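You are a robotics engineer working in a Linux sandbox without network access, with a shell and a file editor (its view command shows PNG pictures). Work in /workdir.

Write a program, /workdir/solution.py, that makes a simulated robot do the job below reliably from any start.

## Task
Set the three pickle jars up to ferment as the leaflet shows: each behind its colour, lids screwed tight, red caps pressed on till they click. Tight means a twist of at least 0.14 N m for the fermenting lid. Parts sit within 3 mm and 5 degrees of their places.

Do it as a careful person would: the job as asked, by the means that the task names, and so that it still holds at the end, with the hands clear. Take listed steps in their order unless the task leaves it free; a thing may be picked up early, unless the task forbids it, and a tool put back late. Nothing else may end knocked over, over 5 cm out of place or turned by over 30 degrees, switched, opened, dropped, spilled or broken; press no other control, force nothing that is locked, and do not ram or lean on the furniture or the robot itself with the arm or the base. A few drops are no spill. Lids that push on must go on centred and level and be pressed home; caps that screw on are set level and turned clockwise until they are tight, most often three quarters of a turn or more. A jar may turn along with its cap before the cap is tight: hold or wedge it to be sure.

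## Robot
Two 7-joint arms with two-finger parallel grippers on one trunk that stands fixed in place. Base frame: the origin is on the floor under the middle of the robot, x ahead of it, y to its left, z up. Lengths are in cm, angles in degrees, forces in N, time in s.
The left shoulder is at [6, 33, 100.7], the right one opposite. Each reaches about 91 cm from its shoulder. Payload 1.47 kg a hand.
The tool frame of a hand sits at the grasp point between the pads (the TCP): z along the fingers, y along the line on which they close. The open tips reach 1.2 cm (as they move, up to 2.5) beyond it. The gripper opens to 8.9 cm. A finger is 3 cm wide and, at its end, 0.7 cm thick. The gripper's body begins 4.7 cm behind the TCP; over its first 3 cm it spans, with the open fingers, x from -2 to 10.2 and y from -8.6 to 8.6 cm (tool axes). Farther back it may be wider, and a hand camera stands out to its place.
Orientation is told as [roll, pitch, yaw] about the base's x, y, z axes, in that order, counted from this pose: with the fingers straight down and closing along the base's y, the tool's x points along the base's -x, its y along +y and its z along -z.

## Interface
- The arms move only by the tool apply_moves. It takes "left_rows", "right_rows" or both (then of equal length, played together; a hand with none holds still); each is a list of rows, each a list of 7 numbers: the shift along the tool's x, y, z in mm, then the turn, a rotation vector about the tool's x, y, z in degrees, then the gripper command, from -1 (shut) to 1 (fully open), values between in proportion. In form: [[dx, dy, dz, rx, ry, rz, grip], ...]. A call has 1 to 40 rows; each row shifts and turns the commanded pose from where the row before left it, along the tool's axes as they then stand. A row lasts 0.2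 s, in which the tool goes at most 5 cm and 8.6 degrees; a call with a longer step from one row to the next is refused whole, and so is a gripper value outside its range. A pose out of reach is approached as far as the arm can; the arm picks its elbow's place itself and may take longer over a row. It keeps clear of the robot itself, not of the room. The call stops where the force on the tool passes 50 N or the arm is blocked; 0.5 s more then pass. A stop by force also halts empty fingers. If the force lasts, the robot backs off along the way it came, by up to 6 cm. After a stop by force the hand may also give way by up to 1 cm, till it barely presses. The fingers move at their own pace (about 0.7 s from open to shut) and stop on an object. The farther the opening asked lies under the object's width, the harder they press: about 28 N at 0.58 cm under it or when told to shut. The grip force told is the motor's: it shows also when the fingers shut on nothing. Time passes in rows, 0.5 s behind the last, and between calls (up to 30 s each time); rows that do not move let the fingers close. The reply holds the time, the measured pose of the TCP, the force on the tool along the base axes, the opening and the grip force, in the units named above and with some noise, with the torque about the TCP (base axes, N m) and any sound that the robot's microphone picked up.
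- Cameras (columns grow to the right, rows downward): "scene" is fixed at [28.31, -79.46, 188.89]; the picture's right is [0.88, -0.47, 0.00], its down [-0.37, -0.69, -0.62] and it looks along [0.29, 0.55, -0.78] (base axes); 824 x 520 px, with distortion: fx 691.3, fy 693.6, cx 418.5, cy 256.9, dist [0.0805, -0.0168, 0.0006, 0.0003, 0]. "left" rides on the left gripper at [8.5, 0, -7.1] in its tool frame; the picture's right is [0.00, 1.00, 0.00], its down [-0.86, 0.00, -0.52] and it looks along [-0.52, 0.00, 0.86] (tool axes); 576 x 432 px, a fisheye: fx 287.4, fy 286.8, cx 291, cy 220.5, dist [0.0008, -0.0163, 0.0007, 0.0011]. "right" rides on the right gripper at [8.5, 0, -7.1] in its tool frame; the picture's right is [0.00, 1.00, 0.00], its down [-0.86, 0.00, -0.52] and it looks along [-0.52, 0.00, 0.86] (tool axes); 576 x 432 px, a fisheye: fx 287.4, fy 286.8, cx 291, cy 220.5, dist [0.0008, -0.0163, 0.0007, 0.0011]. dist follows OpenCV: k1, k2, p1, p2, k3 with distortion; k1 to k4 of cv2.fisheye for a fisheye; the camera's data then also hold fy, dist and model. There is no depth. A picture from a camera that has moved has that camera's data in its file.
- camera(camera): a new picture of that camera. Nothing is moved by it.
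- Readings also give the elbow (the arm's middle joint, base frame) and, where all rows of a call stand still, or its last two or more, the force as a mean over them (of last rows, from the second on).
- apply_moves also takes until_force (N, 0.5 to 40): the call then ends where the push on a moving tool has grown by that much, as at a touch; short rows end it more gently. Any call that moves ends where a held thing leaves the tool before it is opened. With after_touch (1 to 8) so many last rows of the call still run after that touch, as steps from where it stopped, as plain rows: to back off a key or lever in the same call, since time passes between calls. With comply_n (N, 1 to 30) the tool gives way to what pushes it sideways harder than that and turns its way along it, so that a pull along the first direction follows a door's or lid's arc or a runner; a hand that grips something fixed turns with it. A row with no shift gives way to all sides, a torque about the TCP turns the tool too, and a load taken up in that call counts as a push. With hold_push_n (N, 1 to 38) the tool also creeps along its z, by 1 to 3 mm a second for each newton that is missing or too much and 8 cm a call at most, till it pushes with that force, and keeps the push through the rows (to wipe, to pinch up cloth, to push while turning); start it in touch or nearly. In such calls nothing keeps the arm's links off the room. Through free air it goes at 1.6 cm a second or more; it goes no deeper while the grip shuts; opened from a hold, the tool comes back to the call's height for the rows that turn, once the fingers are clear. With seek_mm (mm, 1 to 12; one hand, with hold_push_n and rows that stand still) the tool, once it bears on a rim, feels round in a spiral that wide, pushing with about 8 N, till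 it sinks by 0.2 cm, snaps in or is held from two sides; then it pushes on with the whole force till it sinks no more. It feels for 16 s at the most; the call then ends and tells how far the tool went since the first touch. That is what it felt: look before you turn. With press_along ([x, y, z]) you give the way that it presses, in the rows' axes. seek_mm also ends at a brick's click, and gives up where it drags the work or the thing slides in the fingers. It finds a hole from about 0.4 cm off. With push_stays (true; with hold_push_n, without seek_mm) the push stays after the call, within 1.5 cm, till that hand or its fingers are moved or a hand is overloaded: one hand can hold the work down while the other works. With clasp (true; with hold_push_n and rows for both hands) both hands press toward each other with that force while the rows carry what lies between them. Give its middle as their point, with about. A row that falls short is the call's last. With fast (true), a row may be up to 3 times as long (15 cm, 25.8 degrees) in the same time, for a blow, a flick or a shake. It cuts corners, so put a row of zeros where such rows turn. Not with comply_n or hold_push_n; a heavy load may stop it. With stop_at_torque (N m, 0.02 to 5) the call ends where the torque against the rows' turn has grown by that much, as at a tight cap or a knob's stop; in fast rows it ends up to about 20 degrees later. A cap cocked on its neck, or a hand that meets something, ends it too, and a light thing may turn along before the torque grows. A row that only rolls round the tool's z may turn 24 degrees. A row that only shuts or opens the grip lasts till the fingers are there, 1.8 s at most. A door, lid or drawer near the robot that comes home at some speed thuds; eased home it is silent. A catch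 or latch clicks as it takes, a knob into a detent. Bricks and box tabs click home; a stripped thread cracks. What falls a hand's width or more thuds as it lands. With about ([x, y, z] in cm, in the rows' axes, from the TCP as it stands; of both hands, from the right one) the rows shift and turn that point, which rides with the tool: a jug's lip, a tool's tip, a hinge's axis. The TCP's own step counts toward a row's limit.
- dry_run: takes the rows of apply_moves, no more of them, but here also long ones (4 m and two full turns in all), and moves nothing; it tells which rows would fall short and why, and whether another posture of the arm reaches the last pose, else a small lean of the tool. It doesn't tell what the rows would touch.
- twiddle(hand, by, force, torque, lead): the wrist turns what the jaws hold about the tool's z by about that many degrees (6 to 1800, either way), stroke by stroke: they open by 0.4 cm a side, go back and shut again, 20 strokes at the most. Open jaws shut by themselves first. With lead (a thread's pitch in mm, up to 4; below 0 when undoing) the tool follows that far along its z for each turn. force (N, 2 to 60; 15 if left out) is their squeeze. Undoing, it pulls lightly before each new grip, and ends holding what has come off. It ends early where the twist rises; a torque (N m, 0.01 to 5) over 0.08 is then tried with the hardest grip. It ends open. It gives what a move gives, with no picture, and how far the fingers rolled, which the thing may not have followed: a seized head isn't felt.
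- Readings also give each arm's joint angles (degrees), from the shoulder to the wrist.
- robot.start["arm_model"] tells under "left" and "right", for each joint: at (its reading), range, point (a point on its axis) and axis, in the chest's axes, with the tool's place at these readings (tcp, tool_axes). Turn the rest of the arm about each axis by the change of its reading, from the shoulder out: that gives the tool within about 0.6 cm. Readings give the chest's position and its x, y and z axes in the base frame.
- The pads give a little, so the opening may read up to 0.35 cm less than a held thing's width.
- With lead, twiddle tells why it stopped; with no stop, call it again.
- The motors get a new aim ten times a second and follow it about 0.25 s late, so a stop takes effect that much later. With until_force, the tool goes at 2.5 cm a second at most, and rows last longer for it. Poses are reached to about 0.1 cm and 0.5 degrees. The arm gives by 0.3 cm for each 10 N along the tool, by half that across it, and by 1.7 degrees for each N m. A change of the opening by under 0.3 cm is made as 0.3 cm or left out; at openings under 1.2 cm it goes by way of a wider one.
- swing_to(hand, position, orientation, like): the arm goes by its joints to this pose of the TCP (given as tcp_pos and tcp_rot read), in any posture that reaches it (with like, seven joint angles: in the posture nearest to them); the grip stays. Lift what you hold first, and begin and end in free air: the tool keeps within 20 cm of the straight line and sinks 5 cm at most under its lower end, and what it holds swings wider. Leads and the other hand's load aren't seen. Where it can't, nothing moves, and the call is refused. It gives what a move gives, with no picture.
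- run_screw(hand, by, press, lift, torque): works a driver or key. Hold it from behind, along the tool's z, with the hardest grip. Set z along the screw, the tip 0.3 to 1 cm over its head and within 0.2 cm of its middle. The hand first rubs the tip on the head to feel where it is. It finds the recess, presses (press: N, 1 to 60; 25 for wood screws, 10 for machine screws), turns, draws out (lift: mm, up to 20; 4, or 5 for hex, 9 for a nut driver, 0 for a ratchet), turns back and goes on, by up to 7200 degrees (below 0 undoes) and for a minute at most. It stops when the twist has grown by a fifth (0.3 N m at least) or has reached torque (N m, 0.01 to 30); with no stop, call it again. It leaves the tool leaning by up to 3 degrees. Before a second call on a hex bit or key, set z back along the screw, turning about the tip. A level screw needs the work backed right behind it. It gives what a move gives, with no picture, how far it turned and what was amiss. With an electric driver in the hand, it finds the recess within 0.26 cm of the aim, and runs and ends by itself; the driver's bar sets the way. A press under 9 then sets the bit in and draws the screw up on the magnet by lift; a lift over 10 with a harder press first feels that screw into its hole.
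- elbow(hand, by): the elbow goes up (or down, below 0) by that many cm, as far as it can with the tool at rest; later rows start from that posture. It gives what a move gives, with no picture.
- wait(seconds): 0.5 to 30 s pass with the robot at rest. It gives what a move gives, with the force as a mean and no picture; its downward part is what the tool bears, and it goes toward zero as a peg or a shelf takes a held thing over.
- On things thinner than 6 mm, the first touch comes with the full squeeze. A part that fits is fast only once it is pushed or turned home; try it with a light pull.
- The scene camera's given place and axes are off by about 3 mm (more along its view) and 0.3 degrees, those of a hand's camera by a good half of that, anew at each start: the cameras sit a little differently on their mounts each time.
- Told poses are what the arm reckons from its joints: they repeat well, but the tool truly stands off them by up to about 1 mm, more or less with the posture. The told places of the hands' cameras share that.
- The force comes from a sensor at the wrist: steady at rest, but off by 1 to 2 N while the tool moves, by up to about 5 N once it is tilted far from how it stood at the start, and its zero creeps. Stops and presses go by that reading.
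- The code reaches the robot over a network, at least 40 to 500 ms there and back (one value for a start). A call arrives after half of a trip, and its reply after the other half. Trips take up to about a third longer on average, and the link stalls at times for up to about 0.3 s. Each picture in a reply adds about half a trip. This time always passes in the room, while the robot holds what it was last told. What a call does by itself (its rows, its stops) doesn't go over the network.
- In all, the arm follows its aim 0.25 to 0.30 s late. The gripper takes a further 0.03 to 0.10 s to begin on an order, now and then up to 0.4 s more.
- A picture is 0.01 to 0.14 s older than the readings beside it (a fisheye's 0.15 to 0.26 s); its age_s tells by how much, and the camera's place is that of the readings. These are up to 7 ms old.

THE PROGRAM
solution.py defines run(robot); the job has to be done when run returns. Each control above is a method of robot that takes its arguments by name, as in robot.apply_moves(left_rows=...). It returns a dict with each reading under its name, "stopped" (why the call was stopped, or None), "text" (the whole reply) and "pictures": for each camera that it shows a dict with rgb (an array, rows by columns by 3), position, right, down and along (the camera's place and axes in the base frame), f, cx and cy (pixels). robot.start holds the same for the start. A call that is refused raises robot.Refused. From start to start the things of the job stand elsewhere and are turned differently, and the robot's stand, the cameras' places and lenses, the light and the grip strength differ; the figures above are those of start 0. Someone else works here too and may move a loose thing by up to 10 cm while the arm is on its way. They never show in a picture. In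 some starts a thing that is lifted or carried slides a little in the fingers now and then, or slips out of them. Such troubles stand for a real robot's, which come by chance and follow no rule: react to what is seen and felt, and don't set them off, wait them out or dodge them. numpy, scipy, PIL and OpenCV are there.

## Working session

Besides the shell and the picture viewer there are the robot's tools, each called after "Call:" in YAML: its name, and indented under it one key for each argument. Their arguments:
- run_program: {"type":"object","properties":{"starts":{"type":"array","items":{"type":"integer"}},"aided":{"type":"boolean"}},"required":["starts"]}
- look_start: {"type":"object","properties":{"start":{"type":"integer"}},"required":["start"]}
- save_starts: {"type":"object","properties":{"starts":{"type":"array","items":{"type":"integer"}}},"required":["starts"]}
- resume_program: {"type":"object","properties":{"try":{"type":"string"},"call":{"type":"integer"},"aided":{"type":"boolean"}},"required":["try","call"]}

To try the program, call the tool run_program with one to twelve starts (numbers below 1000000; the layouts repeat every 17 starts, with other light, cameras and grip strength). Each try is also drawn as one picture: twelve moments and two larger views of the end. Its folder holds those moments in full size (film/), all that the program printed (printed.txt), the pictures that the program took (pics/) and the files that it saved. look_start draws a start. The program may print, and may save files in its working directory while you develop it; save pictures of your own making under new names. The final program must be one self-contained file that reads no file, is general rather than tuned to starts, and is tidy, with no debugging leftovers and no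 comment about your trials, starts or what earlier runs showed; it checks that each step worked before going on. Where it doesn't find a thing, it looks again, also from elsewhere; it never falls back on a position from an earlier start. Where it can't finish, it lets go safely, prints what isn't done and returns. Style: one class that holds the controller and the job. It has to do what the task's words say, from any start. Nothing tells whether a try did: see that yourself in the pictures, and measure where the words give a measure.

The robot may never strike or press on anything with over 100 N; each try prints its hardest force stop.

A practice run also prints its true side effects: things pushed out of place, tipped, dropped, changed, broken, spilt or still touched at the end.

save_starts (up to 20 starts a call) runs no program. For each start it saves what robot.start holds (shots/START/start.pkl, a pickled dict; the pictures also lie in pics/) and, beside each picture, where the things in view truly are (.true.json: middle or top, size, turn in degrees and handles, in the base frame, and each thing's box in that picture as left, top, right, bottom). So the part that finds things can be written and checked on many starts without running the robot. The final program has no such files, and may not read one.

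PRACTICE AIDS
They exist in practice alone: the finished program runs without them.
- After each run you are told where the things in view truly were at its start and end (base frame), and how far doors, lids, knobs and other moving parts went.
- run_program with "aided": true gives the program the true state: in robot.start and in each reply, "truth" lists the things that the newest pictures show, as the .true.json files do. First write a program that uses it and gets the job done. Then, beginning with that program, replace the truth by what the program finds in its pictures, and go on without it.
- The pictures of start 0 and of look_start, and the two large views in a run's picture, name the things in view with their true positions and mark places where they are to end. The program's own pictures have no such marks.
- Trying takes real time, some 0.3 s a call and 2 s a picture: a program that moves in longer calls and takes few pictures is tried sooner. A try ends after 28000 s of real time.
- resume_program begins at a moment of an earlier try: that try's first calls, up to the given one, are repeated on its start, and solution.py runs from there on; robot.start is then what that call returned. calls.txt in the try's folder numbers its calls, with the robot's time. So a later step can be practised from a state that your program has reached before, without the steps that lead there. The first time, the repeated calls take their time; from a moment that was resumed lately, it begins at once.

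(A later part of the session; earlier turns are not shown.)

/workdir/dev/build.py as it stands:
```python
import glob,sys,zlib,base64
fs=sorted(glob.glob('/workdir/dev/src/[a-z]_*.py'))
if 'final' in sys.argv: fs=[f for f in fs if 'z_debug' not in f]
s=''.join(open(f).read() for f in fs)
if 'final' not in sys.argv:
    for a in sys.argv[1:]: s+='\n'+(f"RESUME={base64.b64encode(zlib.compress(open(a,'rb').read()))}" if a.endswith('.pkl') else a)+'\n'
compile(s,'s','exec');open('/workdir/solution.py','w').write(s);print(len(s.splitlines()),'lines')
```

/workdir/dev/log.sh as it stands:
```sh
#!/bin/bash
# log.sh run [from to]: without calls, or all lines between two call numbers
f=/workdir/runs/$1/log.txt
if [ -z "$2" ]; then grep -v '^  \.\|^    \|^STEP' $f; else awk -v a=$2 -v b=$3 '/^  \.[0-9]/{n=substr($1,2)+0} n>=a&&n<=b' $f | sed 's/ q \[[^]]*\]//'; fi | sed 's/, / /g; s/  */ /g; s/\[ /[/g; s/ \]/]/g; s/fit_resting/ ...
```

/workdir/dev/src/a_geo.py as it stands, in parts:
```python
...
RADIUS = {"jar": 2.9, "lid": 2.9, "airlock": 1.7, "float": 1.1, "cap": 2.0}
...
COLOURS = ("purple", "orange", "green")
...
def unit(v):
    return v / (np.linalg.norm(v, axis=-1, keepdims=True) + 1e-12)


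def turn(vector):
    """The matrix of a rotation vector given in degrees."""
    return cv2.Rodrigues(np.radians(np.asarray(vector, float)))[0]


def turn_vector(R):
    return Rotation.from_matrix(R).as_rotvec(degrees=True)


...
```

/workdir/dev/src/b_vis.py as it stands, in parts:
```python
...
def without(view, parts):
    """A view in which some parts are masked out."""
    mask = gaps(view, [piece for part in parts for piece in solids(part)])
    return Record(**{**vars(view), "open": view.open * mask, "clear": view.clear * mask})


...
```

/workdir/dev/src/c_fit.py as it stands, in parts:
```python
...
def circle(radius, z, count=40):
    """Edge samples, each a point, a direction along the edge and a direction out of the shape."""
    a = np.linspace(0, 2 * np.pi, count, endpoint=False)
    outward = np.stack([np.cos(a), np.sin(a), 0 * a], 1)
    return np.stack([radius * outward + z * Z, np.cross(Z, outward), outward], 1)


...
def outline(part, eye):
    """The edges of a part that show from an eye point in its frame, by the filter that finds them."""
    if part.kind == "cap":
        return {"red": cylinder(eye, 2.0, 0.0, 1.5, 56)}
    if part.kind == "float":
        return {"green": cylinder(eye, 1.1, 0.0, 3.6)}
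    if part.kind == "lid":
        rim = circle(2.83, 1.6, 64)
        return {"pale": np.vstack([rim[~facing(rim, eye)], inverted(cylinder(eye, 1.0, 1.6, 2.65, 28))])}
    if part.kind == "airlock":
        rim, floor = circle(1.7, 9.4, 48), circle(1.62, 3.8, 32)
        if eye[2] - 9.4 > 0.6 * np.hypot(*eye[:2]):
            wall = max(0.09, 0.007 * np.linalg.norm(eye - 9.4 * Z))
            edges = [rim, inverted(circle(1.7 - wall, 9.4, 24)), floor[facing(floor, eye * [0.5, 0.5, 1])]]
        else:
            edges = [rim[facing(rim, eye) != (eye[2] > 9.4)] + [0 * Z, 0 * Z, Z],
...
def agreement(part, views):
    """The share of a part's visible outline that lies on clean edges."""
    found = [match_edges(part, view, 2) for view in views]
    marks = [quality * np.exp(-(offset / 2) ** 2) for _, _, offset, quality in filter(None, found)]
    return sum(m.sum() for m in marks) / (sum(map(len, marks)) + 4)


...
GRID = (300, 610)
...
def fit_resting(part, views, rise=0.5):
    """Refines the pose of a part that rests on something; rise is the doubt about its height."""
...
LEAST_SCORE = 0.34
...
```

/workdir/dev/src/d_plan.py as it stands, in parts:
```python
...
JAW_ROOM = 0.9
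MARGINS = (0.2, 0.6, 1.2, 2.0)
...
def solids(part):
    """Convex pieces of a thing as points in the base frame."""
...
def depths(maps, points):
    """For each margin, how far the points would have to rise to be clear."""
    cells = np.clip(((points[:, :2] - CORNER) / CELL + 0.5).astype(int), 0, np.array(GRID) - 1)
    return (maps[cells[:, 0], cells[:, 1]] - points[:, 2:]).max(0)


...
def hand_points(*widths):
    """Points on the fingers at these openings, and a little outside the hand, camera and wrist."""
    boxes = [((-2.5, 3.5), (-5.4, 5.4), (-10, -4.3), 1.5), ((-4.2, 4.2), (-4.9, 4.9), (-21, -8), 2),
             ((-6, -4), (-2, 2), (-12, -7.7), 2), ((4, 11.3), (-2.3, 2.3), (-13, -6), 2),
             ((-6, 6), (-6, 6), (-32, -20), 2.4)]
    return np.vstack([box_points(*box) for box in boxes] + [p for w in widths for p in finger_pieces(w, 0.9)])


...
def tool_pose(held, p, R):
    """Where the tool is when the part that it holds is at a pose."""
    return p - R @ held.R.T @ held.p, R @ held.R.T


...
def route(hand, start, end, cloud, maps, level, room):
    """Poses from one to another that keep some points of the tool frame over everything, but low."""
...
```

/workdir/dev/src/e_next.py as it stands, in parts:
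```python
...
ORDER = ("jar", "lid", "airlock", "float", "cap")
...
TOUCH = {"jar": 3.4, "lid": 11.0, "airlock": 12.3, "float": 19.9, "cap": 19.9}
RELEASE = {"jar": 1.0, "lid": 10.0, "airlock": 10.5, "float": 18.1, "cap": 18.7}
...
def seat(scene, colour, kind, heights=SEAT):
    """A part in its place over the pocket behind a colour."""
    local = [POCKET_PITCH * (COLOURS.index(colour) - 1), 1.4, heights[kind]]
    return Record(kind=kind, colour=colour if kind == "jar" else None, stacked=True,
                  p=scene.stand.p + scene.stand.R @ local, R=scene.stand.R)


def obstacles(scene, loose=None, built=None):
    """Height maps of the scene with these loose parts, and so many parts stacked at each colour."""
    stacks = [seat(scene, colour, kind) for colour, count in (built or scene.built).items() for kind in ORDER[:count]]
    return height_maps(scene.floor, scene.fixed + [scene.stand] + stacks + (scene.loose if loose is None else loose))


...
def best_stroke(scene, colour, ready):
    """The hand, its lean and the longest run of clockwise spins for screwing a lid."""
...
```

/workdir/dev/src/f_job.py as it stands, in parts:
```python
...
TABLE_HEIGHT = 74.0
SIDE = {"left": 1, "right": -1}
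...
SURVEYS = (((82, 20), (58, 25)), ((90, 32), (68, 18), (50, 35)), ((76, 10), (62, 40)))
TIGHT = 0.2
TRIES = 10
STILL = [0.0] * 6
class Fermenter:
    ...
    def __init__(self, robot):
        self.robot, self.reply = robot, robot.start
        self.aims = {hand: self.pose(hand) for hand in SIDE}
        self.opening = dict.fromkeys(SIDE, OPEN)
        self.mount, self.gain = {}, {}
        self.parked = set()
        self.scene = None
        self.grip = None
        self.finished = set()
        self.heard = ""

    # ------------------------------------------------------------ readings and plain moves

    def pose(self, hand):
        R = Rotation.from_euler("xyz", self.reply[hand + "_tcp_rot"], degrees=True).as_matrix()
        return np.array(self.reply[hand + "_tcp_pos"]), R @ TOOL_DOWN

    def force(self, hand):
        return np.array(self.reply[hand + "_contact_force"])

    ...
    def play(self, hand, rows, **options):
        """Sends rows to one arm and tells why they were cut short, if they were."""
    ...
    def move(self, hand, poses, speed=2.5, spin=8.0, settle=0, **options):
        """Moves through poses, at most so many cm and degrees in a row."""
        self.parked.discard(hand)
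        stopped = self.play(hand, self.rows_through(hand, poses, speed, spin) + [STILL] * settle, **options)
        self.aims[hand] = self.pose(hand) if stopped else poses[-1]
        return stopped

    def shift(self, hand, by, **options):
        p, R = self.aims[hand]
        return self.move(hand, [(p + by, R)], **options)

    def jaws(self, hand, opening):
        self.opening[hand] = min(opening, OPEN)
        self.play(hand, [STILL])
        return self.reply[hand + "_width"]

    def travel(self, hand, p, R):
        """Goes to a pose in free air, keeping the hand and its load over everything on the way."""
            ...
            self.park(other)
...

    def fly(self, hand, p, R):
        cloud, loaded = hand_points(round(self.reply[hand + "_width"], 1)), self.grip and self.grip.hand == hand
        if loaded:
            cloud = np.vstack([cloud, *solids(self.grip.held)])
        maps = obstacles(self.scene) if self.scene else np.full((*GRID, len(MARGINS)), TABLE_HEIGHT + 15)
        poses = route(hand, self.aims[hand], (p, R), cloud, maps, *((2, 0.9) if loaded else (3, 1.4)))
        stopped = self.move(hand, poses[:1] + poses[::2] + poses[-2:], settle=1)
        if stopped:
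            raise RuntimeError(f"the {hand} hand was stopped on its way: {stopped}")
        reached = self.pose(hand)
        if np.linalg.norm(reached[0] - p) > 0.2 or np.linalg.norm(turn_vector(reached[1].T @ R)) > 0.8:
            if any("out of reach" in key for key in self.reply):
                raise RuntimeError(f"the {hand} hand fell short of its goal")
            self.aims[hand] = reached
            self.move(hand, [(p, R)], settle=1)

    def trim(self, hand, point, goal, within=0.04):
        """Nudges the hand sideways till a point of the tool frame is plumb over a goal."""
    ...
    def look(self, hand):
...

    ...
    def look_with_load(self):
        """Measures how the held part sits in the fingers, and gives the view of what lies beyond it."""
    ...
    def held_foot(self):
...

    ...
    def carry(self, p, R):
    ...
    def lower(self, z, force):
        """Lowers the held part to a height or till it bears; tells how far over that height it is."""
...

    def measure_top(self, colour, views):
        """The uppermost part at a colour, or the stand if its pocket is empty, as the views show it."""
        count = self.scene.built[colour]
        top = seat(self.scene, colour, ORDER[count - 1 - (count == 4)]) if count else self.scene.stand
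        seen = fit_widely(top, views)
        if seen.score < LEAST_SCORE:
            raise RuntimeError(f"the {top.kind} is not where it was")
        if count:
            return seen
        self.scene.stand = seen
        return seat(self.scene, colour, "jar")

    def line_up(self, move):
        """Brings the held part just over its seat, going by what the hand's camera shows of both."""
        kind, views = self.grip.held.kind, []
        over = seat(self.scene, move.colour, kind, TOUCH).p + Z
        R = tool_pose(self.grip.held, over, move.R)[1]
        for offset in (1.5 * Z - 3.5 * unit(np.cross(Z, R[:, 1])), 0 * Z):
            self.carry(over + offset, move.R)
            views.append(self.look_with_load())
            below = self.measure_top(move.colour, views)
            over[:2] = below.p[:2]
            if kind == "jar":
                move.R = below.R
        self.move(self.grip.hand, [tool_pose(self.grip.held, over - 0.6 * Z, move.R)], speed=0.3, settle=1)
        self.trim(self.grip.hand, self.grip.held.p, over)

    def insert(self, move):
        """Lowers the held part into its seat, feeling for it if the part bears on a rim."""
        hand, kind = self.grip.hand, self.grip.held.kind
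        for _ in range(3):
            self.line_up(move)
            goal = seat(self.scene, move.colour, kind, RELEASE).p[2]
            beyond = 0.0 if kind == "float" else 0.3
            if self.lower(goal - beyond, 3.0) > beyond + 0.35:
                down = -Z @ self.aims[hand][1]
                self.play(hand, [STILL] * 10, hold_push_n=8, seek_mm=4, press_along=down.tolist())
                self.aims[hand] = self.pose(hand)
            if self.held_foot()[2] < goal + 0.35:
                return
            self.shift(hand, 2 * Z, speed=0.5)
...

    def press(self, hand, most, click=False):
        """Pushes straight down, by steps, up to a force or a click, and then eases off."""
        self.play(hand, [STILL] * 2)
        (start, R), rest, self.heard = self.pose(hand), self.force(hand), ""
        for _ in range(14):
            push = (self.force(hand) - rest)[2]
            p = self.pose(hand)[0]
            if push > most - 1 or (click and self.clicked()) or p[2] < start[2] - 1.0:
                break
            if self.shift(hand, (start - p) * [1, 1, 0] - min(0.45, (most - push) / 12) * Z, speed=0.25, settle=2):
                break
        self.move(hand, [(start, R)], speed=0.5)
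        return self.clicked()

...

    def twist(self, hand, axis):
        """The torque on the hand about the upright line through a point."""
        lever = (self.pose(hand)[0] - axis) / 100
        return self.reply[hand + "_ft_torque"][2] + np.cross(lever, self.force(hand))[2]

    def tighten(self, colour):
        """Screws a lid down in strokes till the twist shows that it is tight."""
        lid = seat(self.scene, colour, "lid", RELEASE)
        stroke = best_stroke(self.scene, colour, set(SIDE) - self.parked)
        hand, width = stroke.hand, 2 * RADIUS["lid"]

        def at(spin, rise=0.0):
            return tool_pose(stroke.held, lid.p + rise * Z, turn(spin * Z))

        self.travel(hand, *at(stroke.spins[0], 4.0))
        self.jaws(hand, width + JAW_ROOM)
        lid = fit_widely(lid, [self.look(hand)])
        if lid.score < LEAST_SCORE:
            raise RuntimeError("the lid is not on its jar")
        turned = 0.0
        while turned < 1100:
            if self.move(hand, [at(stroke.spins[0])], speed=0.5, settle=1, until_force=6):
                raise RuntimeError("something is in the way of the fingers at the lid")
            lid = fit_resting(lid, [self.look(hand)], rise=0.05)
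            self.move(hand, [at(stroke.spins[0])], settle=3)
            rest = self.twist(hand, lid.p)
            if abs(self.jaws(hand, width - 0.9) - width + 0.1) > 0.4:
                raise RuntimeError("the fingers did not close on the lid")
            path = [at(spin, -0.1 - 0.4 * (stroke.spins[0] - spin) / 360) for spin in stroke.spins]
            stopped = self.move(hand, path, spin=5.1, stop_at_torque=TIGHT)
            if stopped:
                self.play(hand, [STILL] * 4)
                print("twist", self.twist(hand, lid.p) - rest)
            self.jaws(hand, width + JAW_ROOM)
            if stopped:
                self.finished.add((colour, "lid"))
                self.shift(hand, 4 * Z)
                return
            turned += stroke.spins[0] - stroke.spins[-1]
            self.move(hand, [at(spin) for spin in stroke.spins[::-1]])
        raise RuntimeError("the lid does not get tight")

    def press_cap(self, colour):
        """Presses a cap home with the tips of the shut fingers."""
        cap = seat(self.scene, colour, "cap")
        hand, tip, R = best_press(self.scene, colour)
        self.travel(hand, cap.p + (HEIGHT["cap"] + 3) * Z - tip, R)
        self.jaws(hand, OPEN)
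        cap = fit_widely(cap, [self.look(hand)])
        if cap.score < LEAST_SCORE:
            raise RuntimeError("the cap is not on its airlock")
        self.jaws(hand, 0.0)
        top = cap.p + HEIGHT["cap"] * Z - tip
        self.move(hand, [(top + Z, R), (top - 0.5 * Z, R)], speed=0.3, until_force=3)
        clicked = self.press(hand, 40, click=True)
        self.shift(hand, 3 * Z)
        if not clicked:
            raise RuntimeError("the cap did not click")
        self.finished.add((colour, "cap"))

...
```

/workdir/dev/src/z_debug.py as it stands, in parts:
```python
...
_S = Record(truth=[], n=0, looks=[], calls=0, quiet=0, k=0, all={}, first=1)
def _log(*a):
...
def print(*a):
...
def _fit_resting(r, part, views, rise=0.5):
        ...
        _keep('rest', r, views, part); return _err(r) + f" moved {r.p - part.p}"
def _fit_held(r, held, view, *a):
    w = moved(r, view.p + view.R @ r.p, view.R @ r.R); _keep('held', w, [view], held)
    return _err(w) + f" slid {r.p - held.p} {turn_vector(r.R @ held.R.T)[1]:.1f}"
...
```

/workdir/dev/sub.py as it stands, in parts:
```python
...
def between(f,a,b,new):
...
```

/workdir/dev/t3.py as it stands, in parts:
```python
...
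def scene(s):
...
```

View /workdir/dev/a.png

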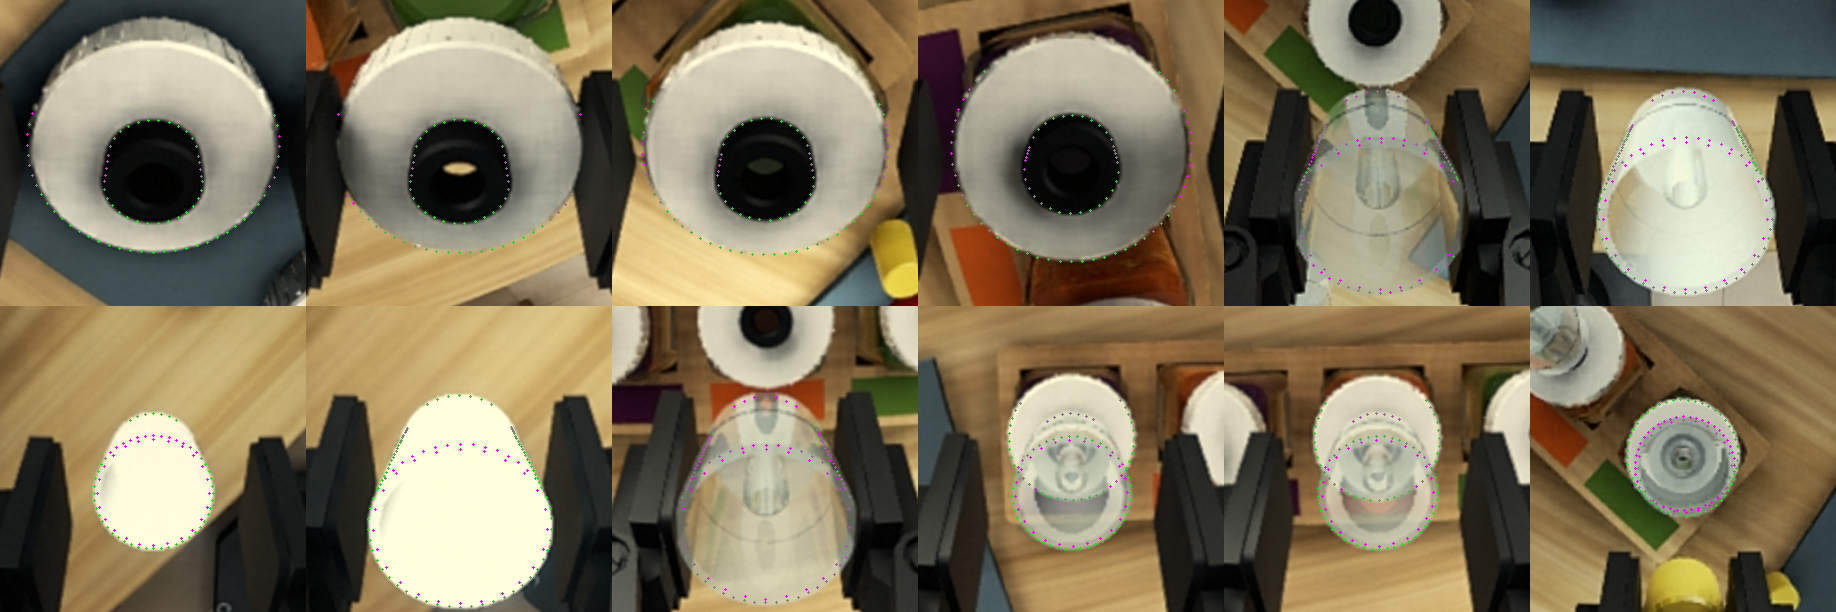

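```bash
cd /workdir; export OMP_NUM_THREADS=1 OPENBLAS_NUM_THREADS=1; python3 - <<'E'
import sys; sys.path.insert(0,'dev'); from sub import *
sub('c_fit.py','circle(2.83, 1.6, 64)','circle(2.78, 1.6, 64)')
between('f_job.py','''    def fly(self''','''        stopped = self.move(hand, poses[:1]''','''    def hand_cloud(self, hand):
        """Points on the hand and its load, in the tool frame."""
        load = solids(self.grip.held) if self.grip and self.grip.hand == hand else []
        return np.vstack([hand_points(round(self.reply[hand + "_width"], 1)), *load])

    def fly(self, hand, p, R):
        maps = obstacles(self.scene) if self.scene else np.full((*GRID, len(MARGINS)), TABLE_HEIGHT + 15)
        margin = (2, 0.9) if self.grip and self.grip.hand == hand else (3, 1.4)
        poses = route(hand, self.aims[hand], (p, R), self.hand_cloud(hand), maps, *margin)
''')
between('f_job.py','''    def measure_top(''','''    def press(self''','''    def measure_top(self, colour, views):
        """The part that bears the next one at a colour, or the empty pocket, as the views show it."""
        count = self.scene.built[colour]
        top = seat(self.scene, colour, ORDER[min(count, 3) - 1]) if count else self.scene.stand
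        jars = [seat(self.scene, other, "jar") for other in COLOURS if other != colour and self.scene.built[other]]
        seen = fit_widely(top, [without(view, jars) for view in views] if count < 2 else views)
        if seen.score < 0.7 * LEAST_SCORE:
            raise RuntimeError(f"the {top.kind} is not where it was")
        if count:
            return seen
        self.scene.stand = seen
        return seat(self.scene, colour, "jar")

    def line_up(self, move):
        """Brings the held part just over its seat, going by what the hand's camera shows of both."""
        hand, kind, views = self.grip.hand, self.grip.held.kind, []
        over = seat(self.scene, move.colour, kind, TOUCH).p + Z
        p, R = tool_pose(self.grip.held, over, move.R)
        maps, cloud = obstacles(self.scene), p + self.hand_cloud(hand) @ R.T
        asides = [-3.5 * way for way in (unit(np.cross(Z, R[:, 1])), self.scene.stand.R[:, 1])]
        asides = [aside + max(depths(maps, cloud + aside)[0] + 0.7, 1.5) * Z for aside in asides]
        for offset in (min(asides, key=lambda aside: aside[2]), 0 * Z):
            self.carry(over + offset, move.R)
            views.append(self.look_with_load())
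            below = self.measure_top(move.colour, views)
            over[:2] = below.p[:2]
            if kind == "jar":
                move.R = below.R
        self.move(hand, [tool_pose(self.grip.held, over - 0.6 * Z, move.R)], speed=0.3, settle=1)
        self.trim(hand, self.grip.held.p, over)

    def insert(self, move):
        """Lowers the held part into its seat, feeling for it if the part bears on a rim."""
        hand, kind = self.grip.hand, self.grip.held.kind
        for _ in range(3):
            self.line_up(move)
            goal = seat(self.scene, move.colour, kind, RELEASE).p[2]
            beyond = 0.0 if kind == "float" else 0.3
            if self.lower(goal - beyond, 3.0) > beyond + 0.5:
                down = -Z @ self.aims[hand][1]
                self.play(hand, [STILL] * 10, hold_push_n=20 if kind == "airlock" else 8, seek_mm=4,
                          press_along=down.tolist())
                self.aims[hand] = self.pose(hand)
            if self.held_foot()[2] < goal + 0.5:
                return
            self.shift(hand, 2 * Z, speed=0.5)
        raise RuntimeError(f"the {kind} does not go into its seat")

''')
between('f_job.py','''    def twist(self''','''    def press_cap(self''','''    def twist(self, hand, axis):
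        """The torque on the resting hand about the upright line through a point."""
        lever = (self.pose(hand)[0] - axis) / 100
        return self.reply[hand + "_ft_torque"][2] + np.cross(lever, self.force(hand))[2]

    def turn_tight(self, hand, axis, rest, room):
        """Turns the gripped lid on by small steps; tells whether it came to bear the tight twist."""
        (p, R), angle = self.aims[hand], 0.0
        while angle < room:
            angle += np.clip(25 * (TIGHT - self.twist(hand, axis) + rest) - 2, 1.0, 3.0)
            self.move(hand, [(axis + turn(-angle * Z) @ (p - axis), turn(-angle * Z) @ R)], settle=5)
            if self.twist(hand, axis) - rest > TIGHT:
                return True
        return False

    def tighten(self, colour):
        """Screws a lid down in strokes till the twist shows that it is tight."""
        lid = seat(self.scene, colour, "lid", RELEASE)
        stroke = best_stroke(self.scene, colour, set(SIDE) - self.parked)
        hand, width, first = stroke.hand, 2 * RADIUS["lid"], stroke.spins[0]

        def at(spin, rise=0.0):
            sunk = THREAD_PITCH * min(self.turned[colour] + first - spin, 360) / 360
            return tool_pose(stroke.held, lid.p + (rise - sunk) * Z, turn(spin * Z))

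        self.travel(hand, *at(first, 4.0))
        self.jaws(hand, width + JAW_ROOM)
        views = []
        for rise in (3.0, 0.0):
            views.append(self.look(hand))
            seen = fit_resting(lid, views, rise=0.3)
            if agreement(seen, views[-1:]) < LEAST_SCORE:
                raise RuntimeError("the lid is not on its jar")
            lid.p[:2] = seen.p[:2]
            if self.move(hand, [at(first, rise), at(first)], speed=0.5, settle=1, until_force=6):
                raise RuntimeError("something is in the way of the fingers at the lid")
        for _ in range(int(1000 / (first - stroke.spins[-1]))):
            self.move(hand, [at(first)], settle=6)
            rest, before = self.twist(hand, lid.p), self.pose(hand)[1]
            if abs(self.jaws(hand, width - 0.9) - width + 0.1) > 0.4:
                raise RuntimeError("the fingers did not close on the lid")
            snug = self.move(hand, [at(spin, -0.1) for spin in stroke.spins[:-1]], spin=5.1, stop_at_torque=SNUG)
            angle = (30 - turn_vector(self.pose(hand)[1] @ before.T)[2]) % 360 - 30
            tight = snug and self.turn_tight(hand, lid.p, rest, min(first - stroke.spins[-1] - angle, 30))
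            self.jaws(hand, width + JAW_ROOM)
            if tight:
                print("turned", self.turned[colour] + angle)
                self.finished.add((colour, "lid"))
                self.shift(hand, 4 * Z)
                return
            self.move(hand, [at(spin) for spin in stroke.spins[::-1] if first - spin < angle + 5])
            self.turned[colour] += angle
        raise RuntimeError("the lid does not get tight")

''')
sub('f_job.py','TIGHT = 0.2\n','SNUG, TIGHT = 0.14, 0.27\nTHREAD_PITCH = 0.4\n')
sub('f_job.py','''        self.heard = ""

''','''        self.turned = dict.fromkeys(COLOURS, 0.0)
        self.heard = ""

''')
sub('f_job.py','''        if seen.score < LEAST_SCORE:
            raise RuntimeError(f"the {kind} does not show in its seat")''','''        if seen.score < 0.7 * LEAST_SCORE:
            raise RuntimeError(f"the {kind} does not show in its seat")''')
sub('z_debug.py','''def _fit_held(''','''_fit_widely = fit_widely
def fit_widely(part, views, *a, **k):
    _S.quiet += 1; r = _fit_widely(part, views, *a, **k); _S.quiet -= 1
    if not _S.quiet: _log(' fw', f'#{_S.n}', _fit_resting(r, part, views))
    return r
def _fit_held(''')
E
python3 dev/build.py TRIES=2 STATES=1
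```

```text
1564 lines
```

Call:
run_program:
  starts: [12,13,4,14,15,16]
  aided: true

```text
start 12: the program ran to its end; ended at 1026 s after 515 calls; force stops 0; side effects: none; picture: runs/013_start12/film.png
truly, at the start (base frame, cm): jar stand middle [68.7, 6.0, 75.7], turned -93.0 degrees; red cabbage jar middle [75.0, 29.2, 80.0], turned -78.0 degrees; airlock middle [54.3, -22.8, 78.7], turned 81.0 degrees; airlock float middle [73.3, -33.4, 76.8], turned 56.0 degrees; carrot jar middle [71.1, 47.2, 80.0], turned -78.0 degrees; airlock middle [79.1, 0.0, 78.7], turned 170.0 degrees; airlock float middle [68.5, -22.0, 76.8], turned -90.0 degrees; gherkin jar middle [73.0, 38.2, 80.0], turned -78.0 degrees; airlock middle [58.0, -38.1, 78.7], turned -30.0 degrees; airlock float middle [52.4, -2.2, 75.8], turned 148.0 degrees; fermenting lid middle [59.4, 44.7, 76.3], turned -78.0 degrees; dust cap middle [61.0, -14.5, 75.7], turned -90.0 degrees; fermenting lid middle [62.3, 36.4, 76.3], turned 65.0 degrees; dust cap middle [61.0, -22.0, 75.7], turned -90.0 degrees; fermenting lid middle [63.2, 26.7, 76.3], turned -78.0 degrees; dust cap middle [61.0, -29.5, 75.7], turned -90.0 degrees
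truly, at the end (base frame, cm): jar stand middle [68.7, 6.1, 75.7], turned -93.0 degrees; red cabbage jar middle [70.3, 14.3, 80.0], turned -94.0 degrees; airlock middle [69.6, -2.0, 89.2], turned 107.0 degrees; airlock float middle [69.9, 6.1, 90.8], turned 89.0 degrees; carrot jar middle [69.9, 6.1, 80.0], turned -95.0 degrees; airlock middle [70.3, 14.3, 89.2], turned -169.0 degrees; airlock float middle [69.6, -1.9, 90.8], turned -74.0 degrees; gherkin jar middle [69.6, -2.0, 80.0], turned -93.0 degrees; airlock middle [69.9, 6.1, 89.2], turned 0.0 degrees; fermenting lid middle [69.9, 6.1, 85.0], turned -109.0 degrees; dust cap middle [69.9, 6.1, 93.5], turned -64.0 degrees; fermenting lid middle [69.6, -2.0, 85.0], turned 6.0 degrees; dust cap middle [70.3, 14.3, 93.5], turned -59.0 degrees; fermenting lid middle [70.3, 14.3, 85.0], turned -136.0 degrees; dust cap middle [69.6, -2.0, 93.5], turned -38.0 degrees; pickle jar board middle [67.2, 37.0, 74.5], turned -78.0 degrees
turned 349.79972331870897
turned 346.39977943918717
turned 346.2120332808242
All three jars are set up.

start 13: the program ran to its end; ended at 1003 s after 493 calls; force stops 0; side effects: none; picture: runs/013_start13/film.png
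truly, at the start (base frame, cm): jar stand middle [71.9, 7.7, 75.7], turned -103.0 degrees; red cabbage jar middle [74.8, 27.0, 80.0], turned -90.0 degrees; airlock middle [54.5, -5.3, 78.7], turned 11.0 degrees; airlock float middle [66.1, -11.5, 76.8], turned 86.0 degrees; carrot jar middle [74.8, 45.4, 80.0], turned -90.0 degrees; airlock middle [55.4, -28.3, 78.7], turned 4.0 degrees; airlock float middle [69.3, -24.5, 76.8], turned -93.0 degrees; gherkin jar middle [74.8, 36.2, 80.0], turned -90.0 degrees; airlock middle [51.6, -18.5, 78.7], turned 15.0 degrees; airlock float middle [73.8, -14.1, 76.8], turned -174.0 degrees; fermenting lid middle [62.8, 45.4, 76.3], turned -90.0 degrees; dust cap middle [62.1, -16.7, 75.7], turned -93.0 degrees; fermenting lid middle [62.8, 36.2, 76.3], turned -90.0 degrees; dust cap middle [61.8, -24.2, 75.7], turned -93.0 degrees; fermenting lid middle [62.8, 27.0, 76.3], turned -90.0 degrees; dust cap middle [60.0, -36.2, 75.7], turned 73.0 degrees
truly, at the end (base frame, cm): jar stand middle [71.3, 8.9, 75.7], turned -107.0 degrees; red cabbage jar middle [74.8, 16.4, 80.0], turned -107.0 degrees; airlock middle [72.5, 8.5, 89.2], turned 41.0 degrees; airlock float middle [74.7, 16.3, 90.8], turned 99.0 degrees; carrot jar middle [72.5, 8.6, 80.0], turned -108.0 degrees; airlock middle [70.1, 0.8, 89.2], turned 33.0 degrees; airlock float middle [72.4, 8.5, 90.8], turned -78.0 degrees; gherkin jar middle [70.1, 0.8, 80.0], turned -108.0 degrees; airlock middle [74.7, 16.4, 89.2], turned 46.0 degrees; airlock float middle [70.3, 0.6, 90.8], turned -164.0 degrees; fermenting lid middle [70.1, 0.8, 85.0], turned -167.0 degrees; dust cap middle [74.7, 16.4, 93.5], turned -49.0 degrees; fermenting lid middle [72.5, 8.6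, 85.0], turned -152.0 degrees; dust cap middle [72.5, 8.5, 93.5], turned -62.0 degrees; fermenting lid middle [74.8, 16.4, 85.0], turned -57.0 degrees; dust cap middle [70.1, 0.8, 93.5], turned 105.0 degrees
turned 345.2693240764321
turned 346.4563354736712
turned 352.9278900725636
All three jars are set up.

start 4: the program ran to its end; ended at 1039 s after 482 calls; force stops 0; side effects: none; picture: runs/013_start4/film.png
truly, at the start (base frame, cm): jar stand middle [68.5, -3.0, 75.7], turned -90.0 degrees; red cabbage jar middle [76.9, 18.2, 80.0], turned -81.0 degrees; airlock middle [79.5, -1.5, 78.7], turned 12.0 degrees; airlock float middle [62.4, -36.7, 76.8], turned -95.0 degrees; carrot jar middle [73.4, 34.7, 80.0], turned 99.0 degrees; airlock middle [55.1, -33.1, 78.7], turned 60.0 degrees; airlock float middle [68.7, -30.8, 76.8], turned -88.0 degrees; gherkin jar middle [75.4, 27.3, 80.0], turned -81.0 degrees; airlock middle [85.9, -29.6, 78.7], turned -164.0 degrees; airlock float middle [52.8, -39.6, 75.8], turned 137.0 degrees; fermenting lid middle [62.1, 34.5, 76.3], turned -81.0 degrees; dust cap middle [60.9, -23.6, 75.7], turned -88.0 degrees; fermenting lid middle [61.6, 27.1, 76.3], turned 101.0 degrees; dust cap middle [62.3, -30.7, 75.7], turned -13.0 degrees; fermenting lid middle [65.0, 16.3, 76.3], turned -81.0 degrees; dust cap middle [60.3, -42.5, 75.7], turned -118.0 degrees
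truly, at the end (base frame, cm): jar stand middle [68.4, -2.9, 75.7], turned -90.0 degrees; red cabbage jar middle [69.6, 5.3, 80.0], turned -92.0 degrees; airlock middle [69.6, 5.2, 89.2], turned 27.0 degrees; airlock float middle [69.6, -2.9, 90.8], turned -68.0 degrees; carrot jar middle [69.6, -2.9, 80.0], turned -92.0 degrees; airlock middle [69.6, -2.9, 89.2], turned 90.0 degrees; airlock float middle [69.8, 5.5, 90.8], turned -57.0 degrees; gherkin jar middle [69.7, -11.2, 80.0], turned -91.0 degrees; airlock middle [69.7, -11.1, 89.2], turned -154.0 degrees; airlock float middle [69.6, -11.1, 90.8], turned 168.0 degrees; fermenting lid middle [69.6, -2.9, 85.0], turned -164.0 degrees; dust cap middle [68.8, -29.1, 75.7], turned -89.0 degrees; fermenting lid middle [69.7, -11.2, 85.0], turned 55.0 degrees; dust cap middle [62.3, -30.7, 75.7], turned -13.0 degrees; fermenting lid middle [69.6, 5.3, 85.0], turned -128.0 degrees; dust cap middle [69.7, -11.1, 93.5], turned -87.0 degrees
Starting over from a new look: the jar is not where it was
turned 342.59926011143426
turned 345.77490353472047
turned 348.79827032774654
Starting over from a new look: the cap is not where it was
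Not done: cap at purple not in place, cap at orange not in place

start 14: the program ran to its end; ended at 223 s after 90 calls; force stops 0; side effects: none; picture: runs/013_start14/film.png
truly, at the start (base frame, cm): jar stand middle [69.0, 1.2, 75.7], turned -99.0 degrees; red cabbage jar middle [71.6, 22.2, 80.0], turned 103.0 degrees; airlock middle [64.5, -18.3, 76.7], turned -2.0 degrees; airlock float middle [52.5, -7.1, 75.8], turned 70.0 degrees; carrot jar middle [74.7, 39.1, 80.0], turned -95.0 degrees; airlock middle [84.2, -35.5, 78.7], turned -61.0 degrees; airlock float middle [68.5, -27.0, 76.8], turned -90.0 degrees; gherkin jar middle [73.9, 29.9, 80.0], turned -95.0 degrees; airlock middle [82.9, -19.0, 78.7], turned 71.0 degrees; airlock float middle [70.1, -44.1, 75.8], turned 11.0 degrees; fermenting lid middle [62.7, 40.1, 76.3], turned -95.0 degrees; dust cap middle [61.6, -20.6, 75.7], turned 29.0 degrees; fermenting lid middle [63.1, 30.9, 76.3], turned -168.0 degrees; dust cap middle [61.0, -27.0, 75.7], turned -90.0 degrees; fermenting lid middle [60.0, 20.8, 76.3], turned 103.0 degrees; dust cap middle [61.6, -33.4, 75.7], turned -142.0 degrees
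truly, at the end (base frame, cm): jar stand middle [69.0, 1.3, 75.7], turned -99.0 degrees; red cabbage jar middle [71.5, 9.3, 80.0], turned -99.0 degrees; airlock middle [64.5, -18.3, 76.7], turned -2.0 degrees; airlock float middle [52.5, -7.1, 75.8], turned 70.0 degrees; carrot jar middle [74.7, 39.1, 80.0], turned -95.0 degrees; airlock middle [84.2, -35.5, 78.7], turned -61.0 degrees; airlock float middle [68.5, -27.0, 76.8], turned -90.0 degrees; gherkin jar middle [73.9, 29.9, 80.0], turned -95.0 degrees; airlock middle [82.9, -19.0, 78.7], turned 71.0 degrees; airlock float middle [70.1, -44.1, 75.8], turned 11.0 degrees; fermenting lid middle [62.7, 40.1, 76.3], turned -95.0 degrees; dust cap middle [61.6, -20.6, 75.7], turned 29.0 degrees; fermenting lid middle [63.1, 30.9, 76.3], turned -168.0 degrees; dust cap middle [61.0, -27.0, 75.7], turned -90.0 degrees; fermenting lid middle [60.0, 20.8, 76.3], turned 103.0 degrees; dust cap middle [61.6, -33.4, 75.7], turned -142.0 degrees
Starting over from a new look: the jar is not where it was
Starting over from a new look: the jar is not where it was
float at green not in place, cap at purple not in place, cap at orange not in place, cap at green not in place

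start 15: the program ran to its end; ended at 214 s after 94 calls; force stops 0; side effects: none; picture: runs/013_start15/film.png
truly, at the start (base frame, cm): jar stand middle [67.8, 6.2, 75.7], turned -90.0 degrees; red cabbage jar middle [71.9, 26.5, 80.0], turned 108.0 degrees; airlock middle [79.6, -9.0, 78.7], turned 177.0 degrees; airlock float middle [54.0, -31.2, 75.8], turned 43.0 degrees; carrot jar middle [78.9, 43.7, 80.0], turned -69.0 degrees; airlock middle [57.1, -7.9, 78.7], turned -115.0 degrees; airlock float middle [69.3, -22.9, 76.8], turned -90.0 degrees; gherkin jar middle [75.5, 35.4, 80.0], turned -102.0 degrees; airlock middle [72.1, -14.4, 76.7], turned -162.0 degrees; airlock float middle [84.7, -6.3, 75.8], turned 25.0 degrees; fermenting lid middle [65.6, 46.9, 76.3], turned -102.0 degrees; dust cap middle [63.4, -13.9, 75.7], turned -85.0 degrees; fermenting lid middle [63.8, 37.8, 76.3], turned -102.0 degrees; dust cap middle [63.4, -23.1, 75.7], turned -97.0 degrees; fermenting lid middle [61.9, 28.8, 76.3], turned -102.0 degrees; dust cap middle [64.2, -36.7, 75.5], turned -40.0 degrees
truly, at the end (base frame, cm): jar stand middle [67.8, 6.2, 75.7], turned -90.0 degrees; red cabbage jar middle [69.0, 14.5, 80.0], turned -90.0 degrees; airlock middle [79.6, -9.0, 78.7], turned 177.0 degrees; airlock float middle [54.0, -31.2, 75.8], turned 43.0 degrees; carrot jar middle [78.9, 43.7, 80.0], turned -69.0 degrees; airlock middle [57.1, -7.9, 78.7], turned -115.0 degrees; airlock float middle [69.3, -22.9, 76.8], turned -90.0 degrees; gherkin jar middle [75.5, 35.4, 80.0], turned -102.0 degrees; airlock middle [72.1, -14.4, 76.7], turned -162.0 degrees; airlock float middle [84.7, -6.3, 75.8], turned 25.0 degrees; fermenting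 lid middle [65.6, 46.9, 76.3], turned -102.0 degrees; dust cap middle [63.4, -13.9, 75.7], turned -85.0 degrees; fermenting lid middle [63.8, 37.8, 76.3], turned -102.0 degrees; dust cap middle [63.4, -23.1, 75.7], turned -97.0 degrees; fermenting lid middle [61.9, 28.8, 76.3], turned -102.0 degrees; dust cap middle [64.2, -36.7, 75.5], turned -40.0 degrees
Starting over from a new look: the jar is not where it was
Starting over from a new look: the jar is not where it was
float at green not in place, cap at purple not in place, cap at orange not in place, cap at green not in place

start 16: the program ran to its end; ended at 767 s after 356 calls; force stops 0; side effects: none; picture: runs/013_start16/film.png
truly, at the start (base frame, cm): jar stand middle [67.7, 2.9, 75.7], turned -86.0 degrees; red cabbage jar middle [76.3, 23.0, 80.0], turned -86.0 degrees; airlock middle [75.6, -43.1, 75.6], turned -102.0 degrees; airlock float middle [83.3, -33.0, 75.8], turned -23.0 degrees; carrot jar middle [74.8, 41.3, 80.0], turned -86.0 degrees; airlock middle [68.8, -14.8, 76.7], turned -44.0 degrees; airlock float middle [68.5, -27.0, 76.8], turned -90.0 degrees; gherkin jar middle [75.2, 33.1, 80.0], turned -80.0 degrees; airlock middle [51.8, -13.3, 78.7], turned -95.0 degrees; airlock float middle [78.1, -10.0, 75.8], turned 153.0 degrees; fermenting lid middle [62.9, 40.4, 76.3], turned -86.0 degrees; dust cap middle [61.7, -16.9, 75.7], turned 103.0 degrees; fermenting lid middle [64.4, 30.7, 76.3], turned -37.0 degrees; dust cap middle [62.9, -23.3, 75.7], turned -114.0 degrees; fermenting lid middle [64.3, 22.1, 76.3], turned -86.0 degrees; dust cap middle [61.5, -39.0, 75.7], turned 36.0 degrees
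truly, at the end (base frame, cm): jar stand middle [67.7, 2.9, 75.7], turned -87.0 degrees; red cabbage jar middle [68.5, 11.2, 80.0], turned -89.0 degrees; airlock middle [69.1, 3.1, 89.2], turned -165.0 degrees; airlock float middle [83.3, -33.0, 75.8], turned -23.0 degrees; carrot jar middle [69.0, 3.1, 80.0], turned -87.0 degrees; airlock middle [64.1, -32.0, 76.7], turned 59.0 degrees; airlock float middle [68.5, -27.0, 76.8], turned -90.0 degrees; gherkin jar middle [69.4, -5.2, 80.0], turned -89.0 degrees; airlock middle [69.4, -5.2, 89.2], turned -80.0 degrees; airlock float middle [78.1, -10.0, 75.8], turned 153.0 degrees; fermenting lid middle [68.5, 11.2, 85.0], turned -133.0 degrees; dust cap middle [61.7, -16.9, 75.7], turned 103.0 degrees; fermenting lid middle [69.0, 3.1, 85.0], turned -98.0 degrees; dust cap middle [62.9, -23.3, 75.7], turned -114.0 degrees; fermenting lid middle [69.4, -5.2, 85.0], turned -91.0 degrees; dust cap middle [61.5, -39.0, 75.7], turned 36.0 degrees
turned 349.90048270559436
turned 345.29983755302896
turned 344.59862122512044
Starting over from a new look: the airlock is not where it was
Starting over from a new look: the lid is not where it was
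float at green not in place, cap at purple not in place, cap at orange not in place, cap at green not in place
```

```bash
cd /workdir; cat > dev/why.sh <<'E'
#!/bin/bash
for r in "$@"; do for d in /workdir/runs/$r*; do b=$(basename $d); if grep -q "Starting over\|CRASH\|FAILED\|Trouble" $d/log.txt; then echo "== $b"; W=${W:-150} /workdir/dev/log.sh $b 0 9999 | grep -B${B:-3} "Starting over\|CRASH\|FAILED\|Trouble"; fi; done; done
E
cat > dev/forces.py <<'E'
# calls whose end force is large, with the step they belong to
import sys,re,glob,numpy as np
for a in sys.argv[2:]:
  for f in sorted(glob.glob(f'/workdir/runs/{a}*/log.txt')):
    step='';o=[]
    for l in open(f):
        if re.match(r'[A-Z_]+ ',l) and not l.startswith(('STEP','PRINT')):
            step=l.split()[0][:7]
            if step=='PICK': kind=l.split()[1][-3:]
        m=re.match(r'  \.(\d+) .* F (\[.*?\])',l)
        if m:
            F=np.array(eval(m[2]));
            if np.hypot(*F[:2])>float(sys.argv[1]) or (F[2]>6.5 and not step.startswith('PRESS')) or 'seek' in l or 'heard' in l or 'reach' in l: o.append(f"{m[1]}:{step[:4].lower()}-{kind if step!='SCENE' and step else ''}{F.round().astype(int).tolist()}".replace(' ','')+'SEEK'*('seek' in l)+'REACH'*('reach' in l)+''.join(re.findall(r"heard': '(\w+)",l)))
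    print(f.split('/')[-2],*o)
E
chmod +x dev/why.sh; dev/why.sh 013; python3 dev/forces.py 5 013
```

```text
== 013_start14
 fr #47 orangejar [74.71 39.16 80.13] sc .46 ERR [.01 .06 .13] dyaw .3 moved [-. . -.01]
 .48 t118 ap l15 until=6 [74.6 39.22 82.78] [.4 16.1 175.6] F [-.9 -.1 .3] T [.01 -.11 .02] w 6.76 
 fr #49 orangejar [74.7 39.15 80.11] sc .36 ERR [-. .05 .11] dyaw .2 moved [-.01 -.01 -.02]
PRINT Starting over from a new look: the jar is not where it was
--
 fr #84 orangejar [74.69 39.15 80.15] sc .45 ERR [-.01 .05 .15] dyaw -.1 moved [-.02 -.04 -.01]
 .85 t210 ap l15 until=6 [74.63 39.19 82.88] [.0 16.0 175.1] F [-.7 -.2 .1] T [.02 -.08 .02] w 6.67 
 fr #86 orangejar [74.68 39.16 80.13] sc .35 ERR [-.02 .06 .13] dyaw -.0 moved [-.01 .01 -.02]
PRINT Starting over from a new look: the jar is not where it was
== 013_start15
 fr #52 orangejar [78.8 43.64 80.09] sc .47 ERR [-.1 -.06 .09] dyaw -.4 moved [-.04 .03 -.01]
 .53 t115 ap l15 until=6 [78.66 43.69 82.82] [.0 15.9 -159.4] F [-.1 -.4 .0] T [.06 -.02 .01] w 6.75 
 fr #54 orangejar [78.81 43.63 80.06] sc .37 ERR [-.09 -.07 .06] dyaw -.4 moved [. -.01 -.03]
PRINT Starting over from a new look: the jar is not where it was
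--
 fr #88 orangejar [78.82 43.64 80.11] sc .46 ERR [-.08 -.06 .11] dyaw -.4 moved [-.04 .05 -.01]
 .89 t201 ap l15 until=6 [78.77 43.79 82.92] [-.1 16.0 -159.4] F [-.1 -.1 .4] T [.01 .0 .0] w 6.65 
 fr #90 orangejar [78.8 43.63 80.09] sc .32 ERR [-.1 -.07 .09] dyaw -.6 moved [-.01 -.01 -.02]
PRINT Starting over from a new look: the jar is not where it was
== 013_start16
 .279 t598 ap r24 [67.89 -15.68 82.53] [-.1 -18.5 45.1] F [-.1 .4 .1] T [-.07 -.02 -.03] w 6.76 
 .280 t599 ap r1 [67.89 -15.68 82.53] [-.2 -18.5 45.1] F [-.1 .0 .2] T [-.03 -.02 -.02] w 4.24 
 fr #281 airlock [68.73 -14.7 76.58] sc .07 tilt 90.5 ERR [-1.77 5.3 -.12] ttilt 91 tyaw -112.0 moved [-.18 .17 .]
PRINT Starting over from a new look: the airlock is not where it was
--
 .344 t739 ap r30 [63.81 10.97 96.37] [-.8 72.0 179.2] F [.2 -.2 -.3] T [-.01 -.04 .02] w 3.36 
 fh #345 airlock [65.2 10.97 93.4] sc .44 tilt .2 ERR [.1 -.03 .] ttilt 1 tyaw 127.0 slid [-.03 .01 .16] -.0
 fw #345 lid [68.53 11.22 84.99] sc .00 ERR [.03 .02 -.01] tyaw -133.0 moved [. . .]
PRINT Starting over from a new look: the lid is not where it was
== 013_start4
 fr #85 orangejar [73.39 34.7 80.] sc .47 ERR [-.01 -. .] dyaw -.3 moved [. -.05 -.]
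 .86 t204 ap l15 until=6 [73.44 34.59 82.86] [-.1 24.0 -81.0] F [-.5 -.1 .3] T [-.02 -.08 -.05] w 6.75 
 fr #87 orangejar [73.37 34.7 79.98] sc .35 ERR [-.03 -. -.02] dyaw .3 moved [-.02 . -.02]
PRINT Starting over from a new look: the jar is not where it was
--
 .475 t1026 ap r18 [60.91 -23.74 80.67] [.1 15.9 -135.0] F [-.1 -.2 .2] T [.05 -.03 .03] w 4.91 
 .476 t1027 ap r1 [60.92 -23.74 80.68] [.1 15.9 -135.0] F [.0 -.2 .2] T [.05 -.01 .03] w 4.91 
 fr #477 cap [60.99 -23.58 75.7] sc .00 ERR [-1.31 7.12 -.] tyaw -13.0 moved [. . .]
PRINT Starting over from a new look: the cap is not where it was
013_start12 91:line-jar[-9,1,7]SEEK 112:line-lid[-5,-2,9]SEEK 162:line-lid[0,0,1]SEEK 317:line-ock[0,0,2]SEEK 342:line-ock[0,1,2]SEEK 434:line-cap[0,0,3]SEEK 438:pres-cap[0,0,13]snap 457:line-cap[0,1,2]SEEK 480:pres-cap[-2,0,12]snap 503:line-cap[0,1,2]SEEK 507:pres-cap[0,1,14]snap
013_start13 43:line-jar[-6,-4,6]SEEK 65:line-jar[1,-4,4]SEEK 84:line-jar[0,3,4]SEEK 105:line-lid[0,-1,1]SEEK 157:line-lid[-1,0,1]SEEK 226:line-lid[1,0,1]SEEK 281:line-ock[0,0,1]SEEK 420:line-cap[0,1,1]SEEK 429:pres-cap[1,3,26]snap 452:line-cap[1,0,2]SEEK 459:pres-cap[-1,-1,23]snap 485:pres-cap[-2,2,19]snap
013_start14
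013_start15
013_start16 94:line-lid[-2,2,8]SEEK 146:line-lid[-2,-2,8]SEEK 162:tigh-lid[0,0,7] 207:line-lid[0,0,2]SEEK 329:line-ock[-1,-1,1]SEEK 332:pres-ock[-4,-4,12] 333:pres-ock[-5,-4,16]
013_start4 140:line-jar[8,-6,4]SEEK 161:line-lid[-4,-1,9]SEEK 267:line-lid[-3,1,9]SEEK 359:pres-ock[-5,-3,13] 361:pres-ock[-5,-3,15] 383:pres-ock[-5,-2,10] 384:pres-ock[-6,-3,14] 470:pres-cap[-2,-1,14]snap
```

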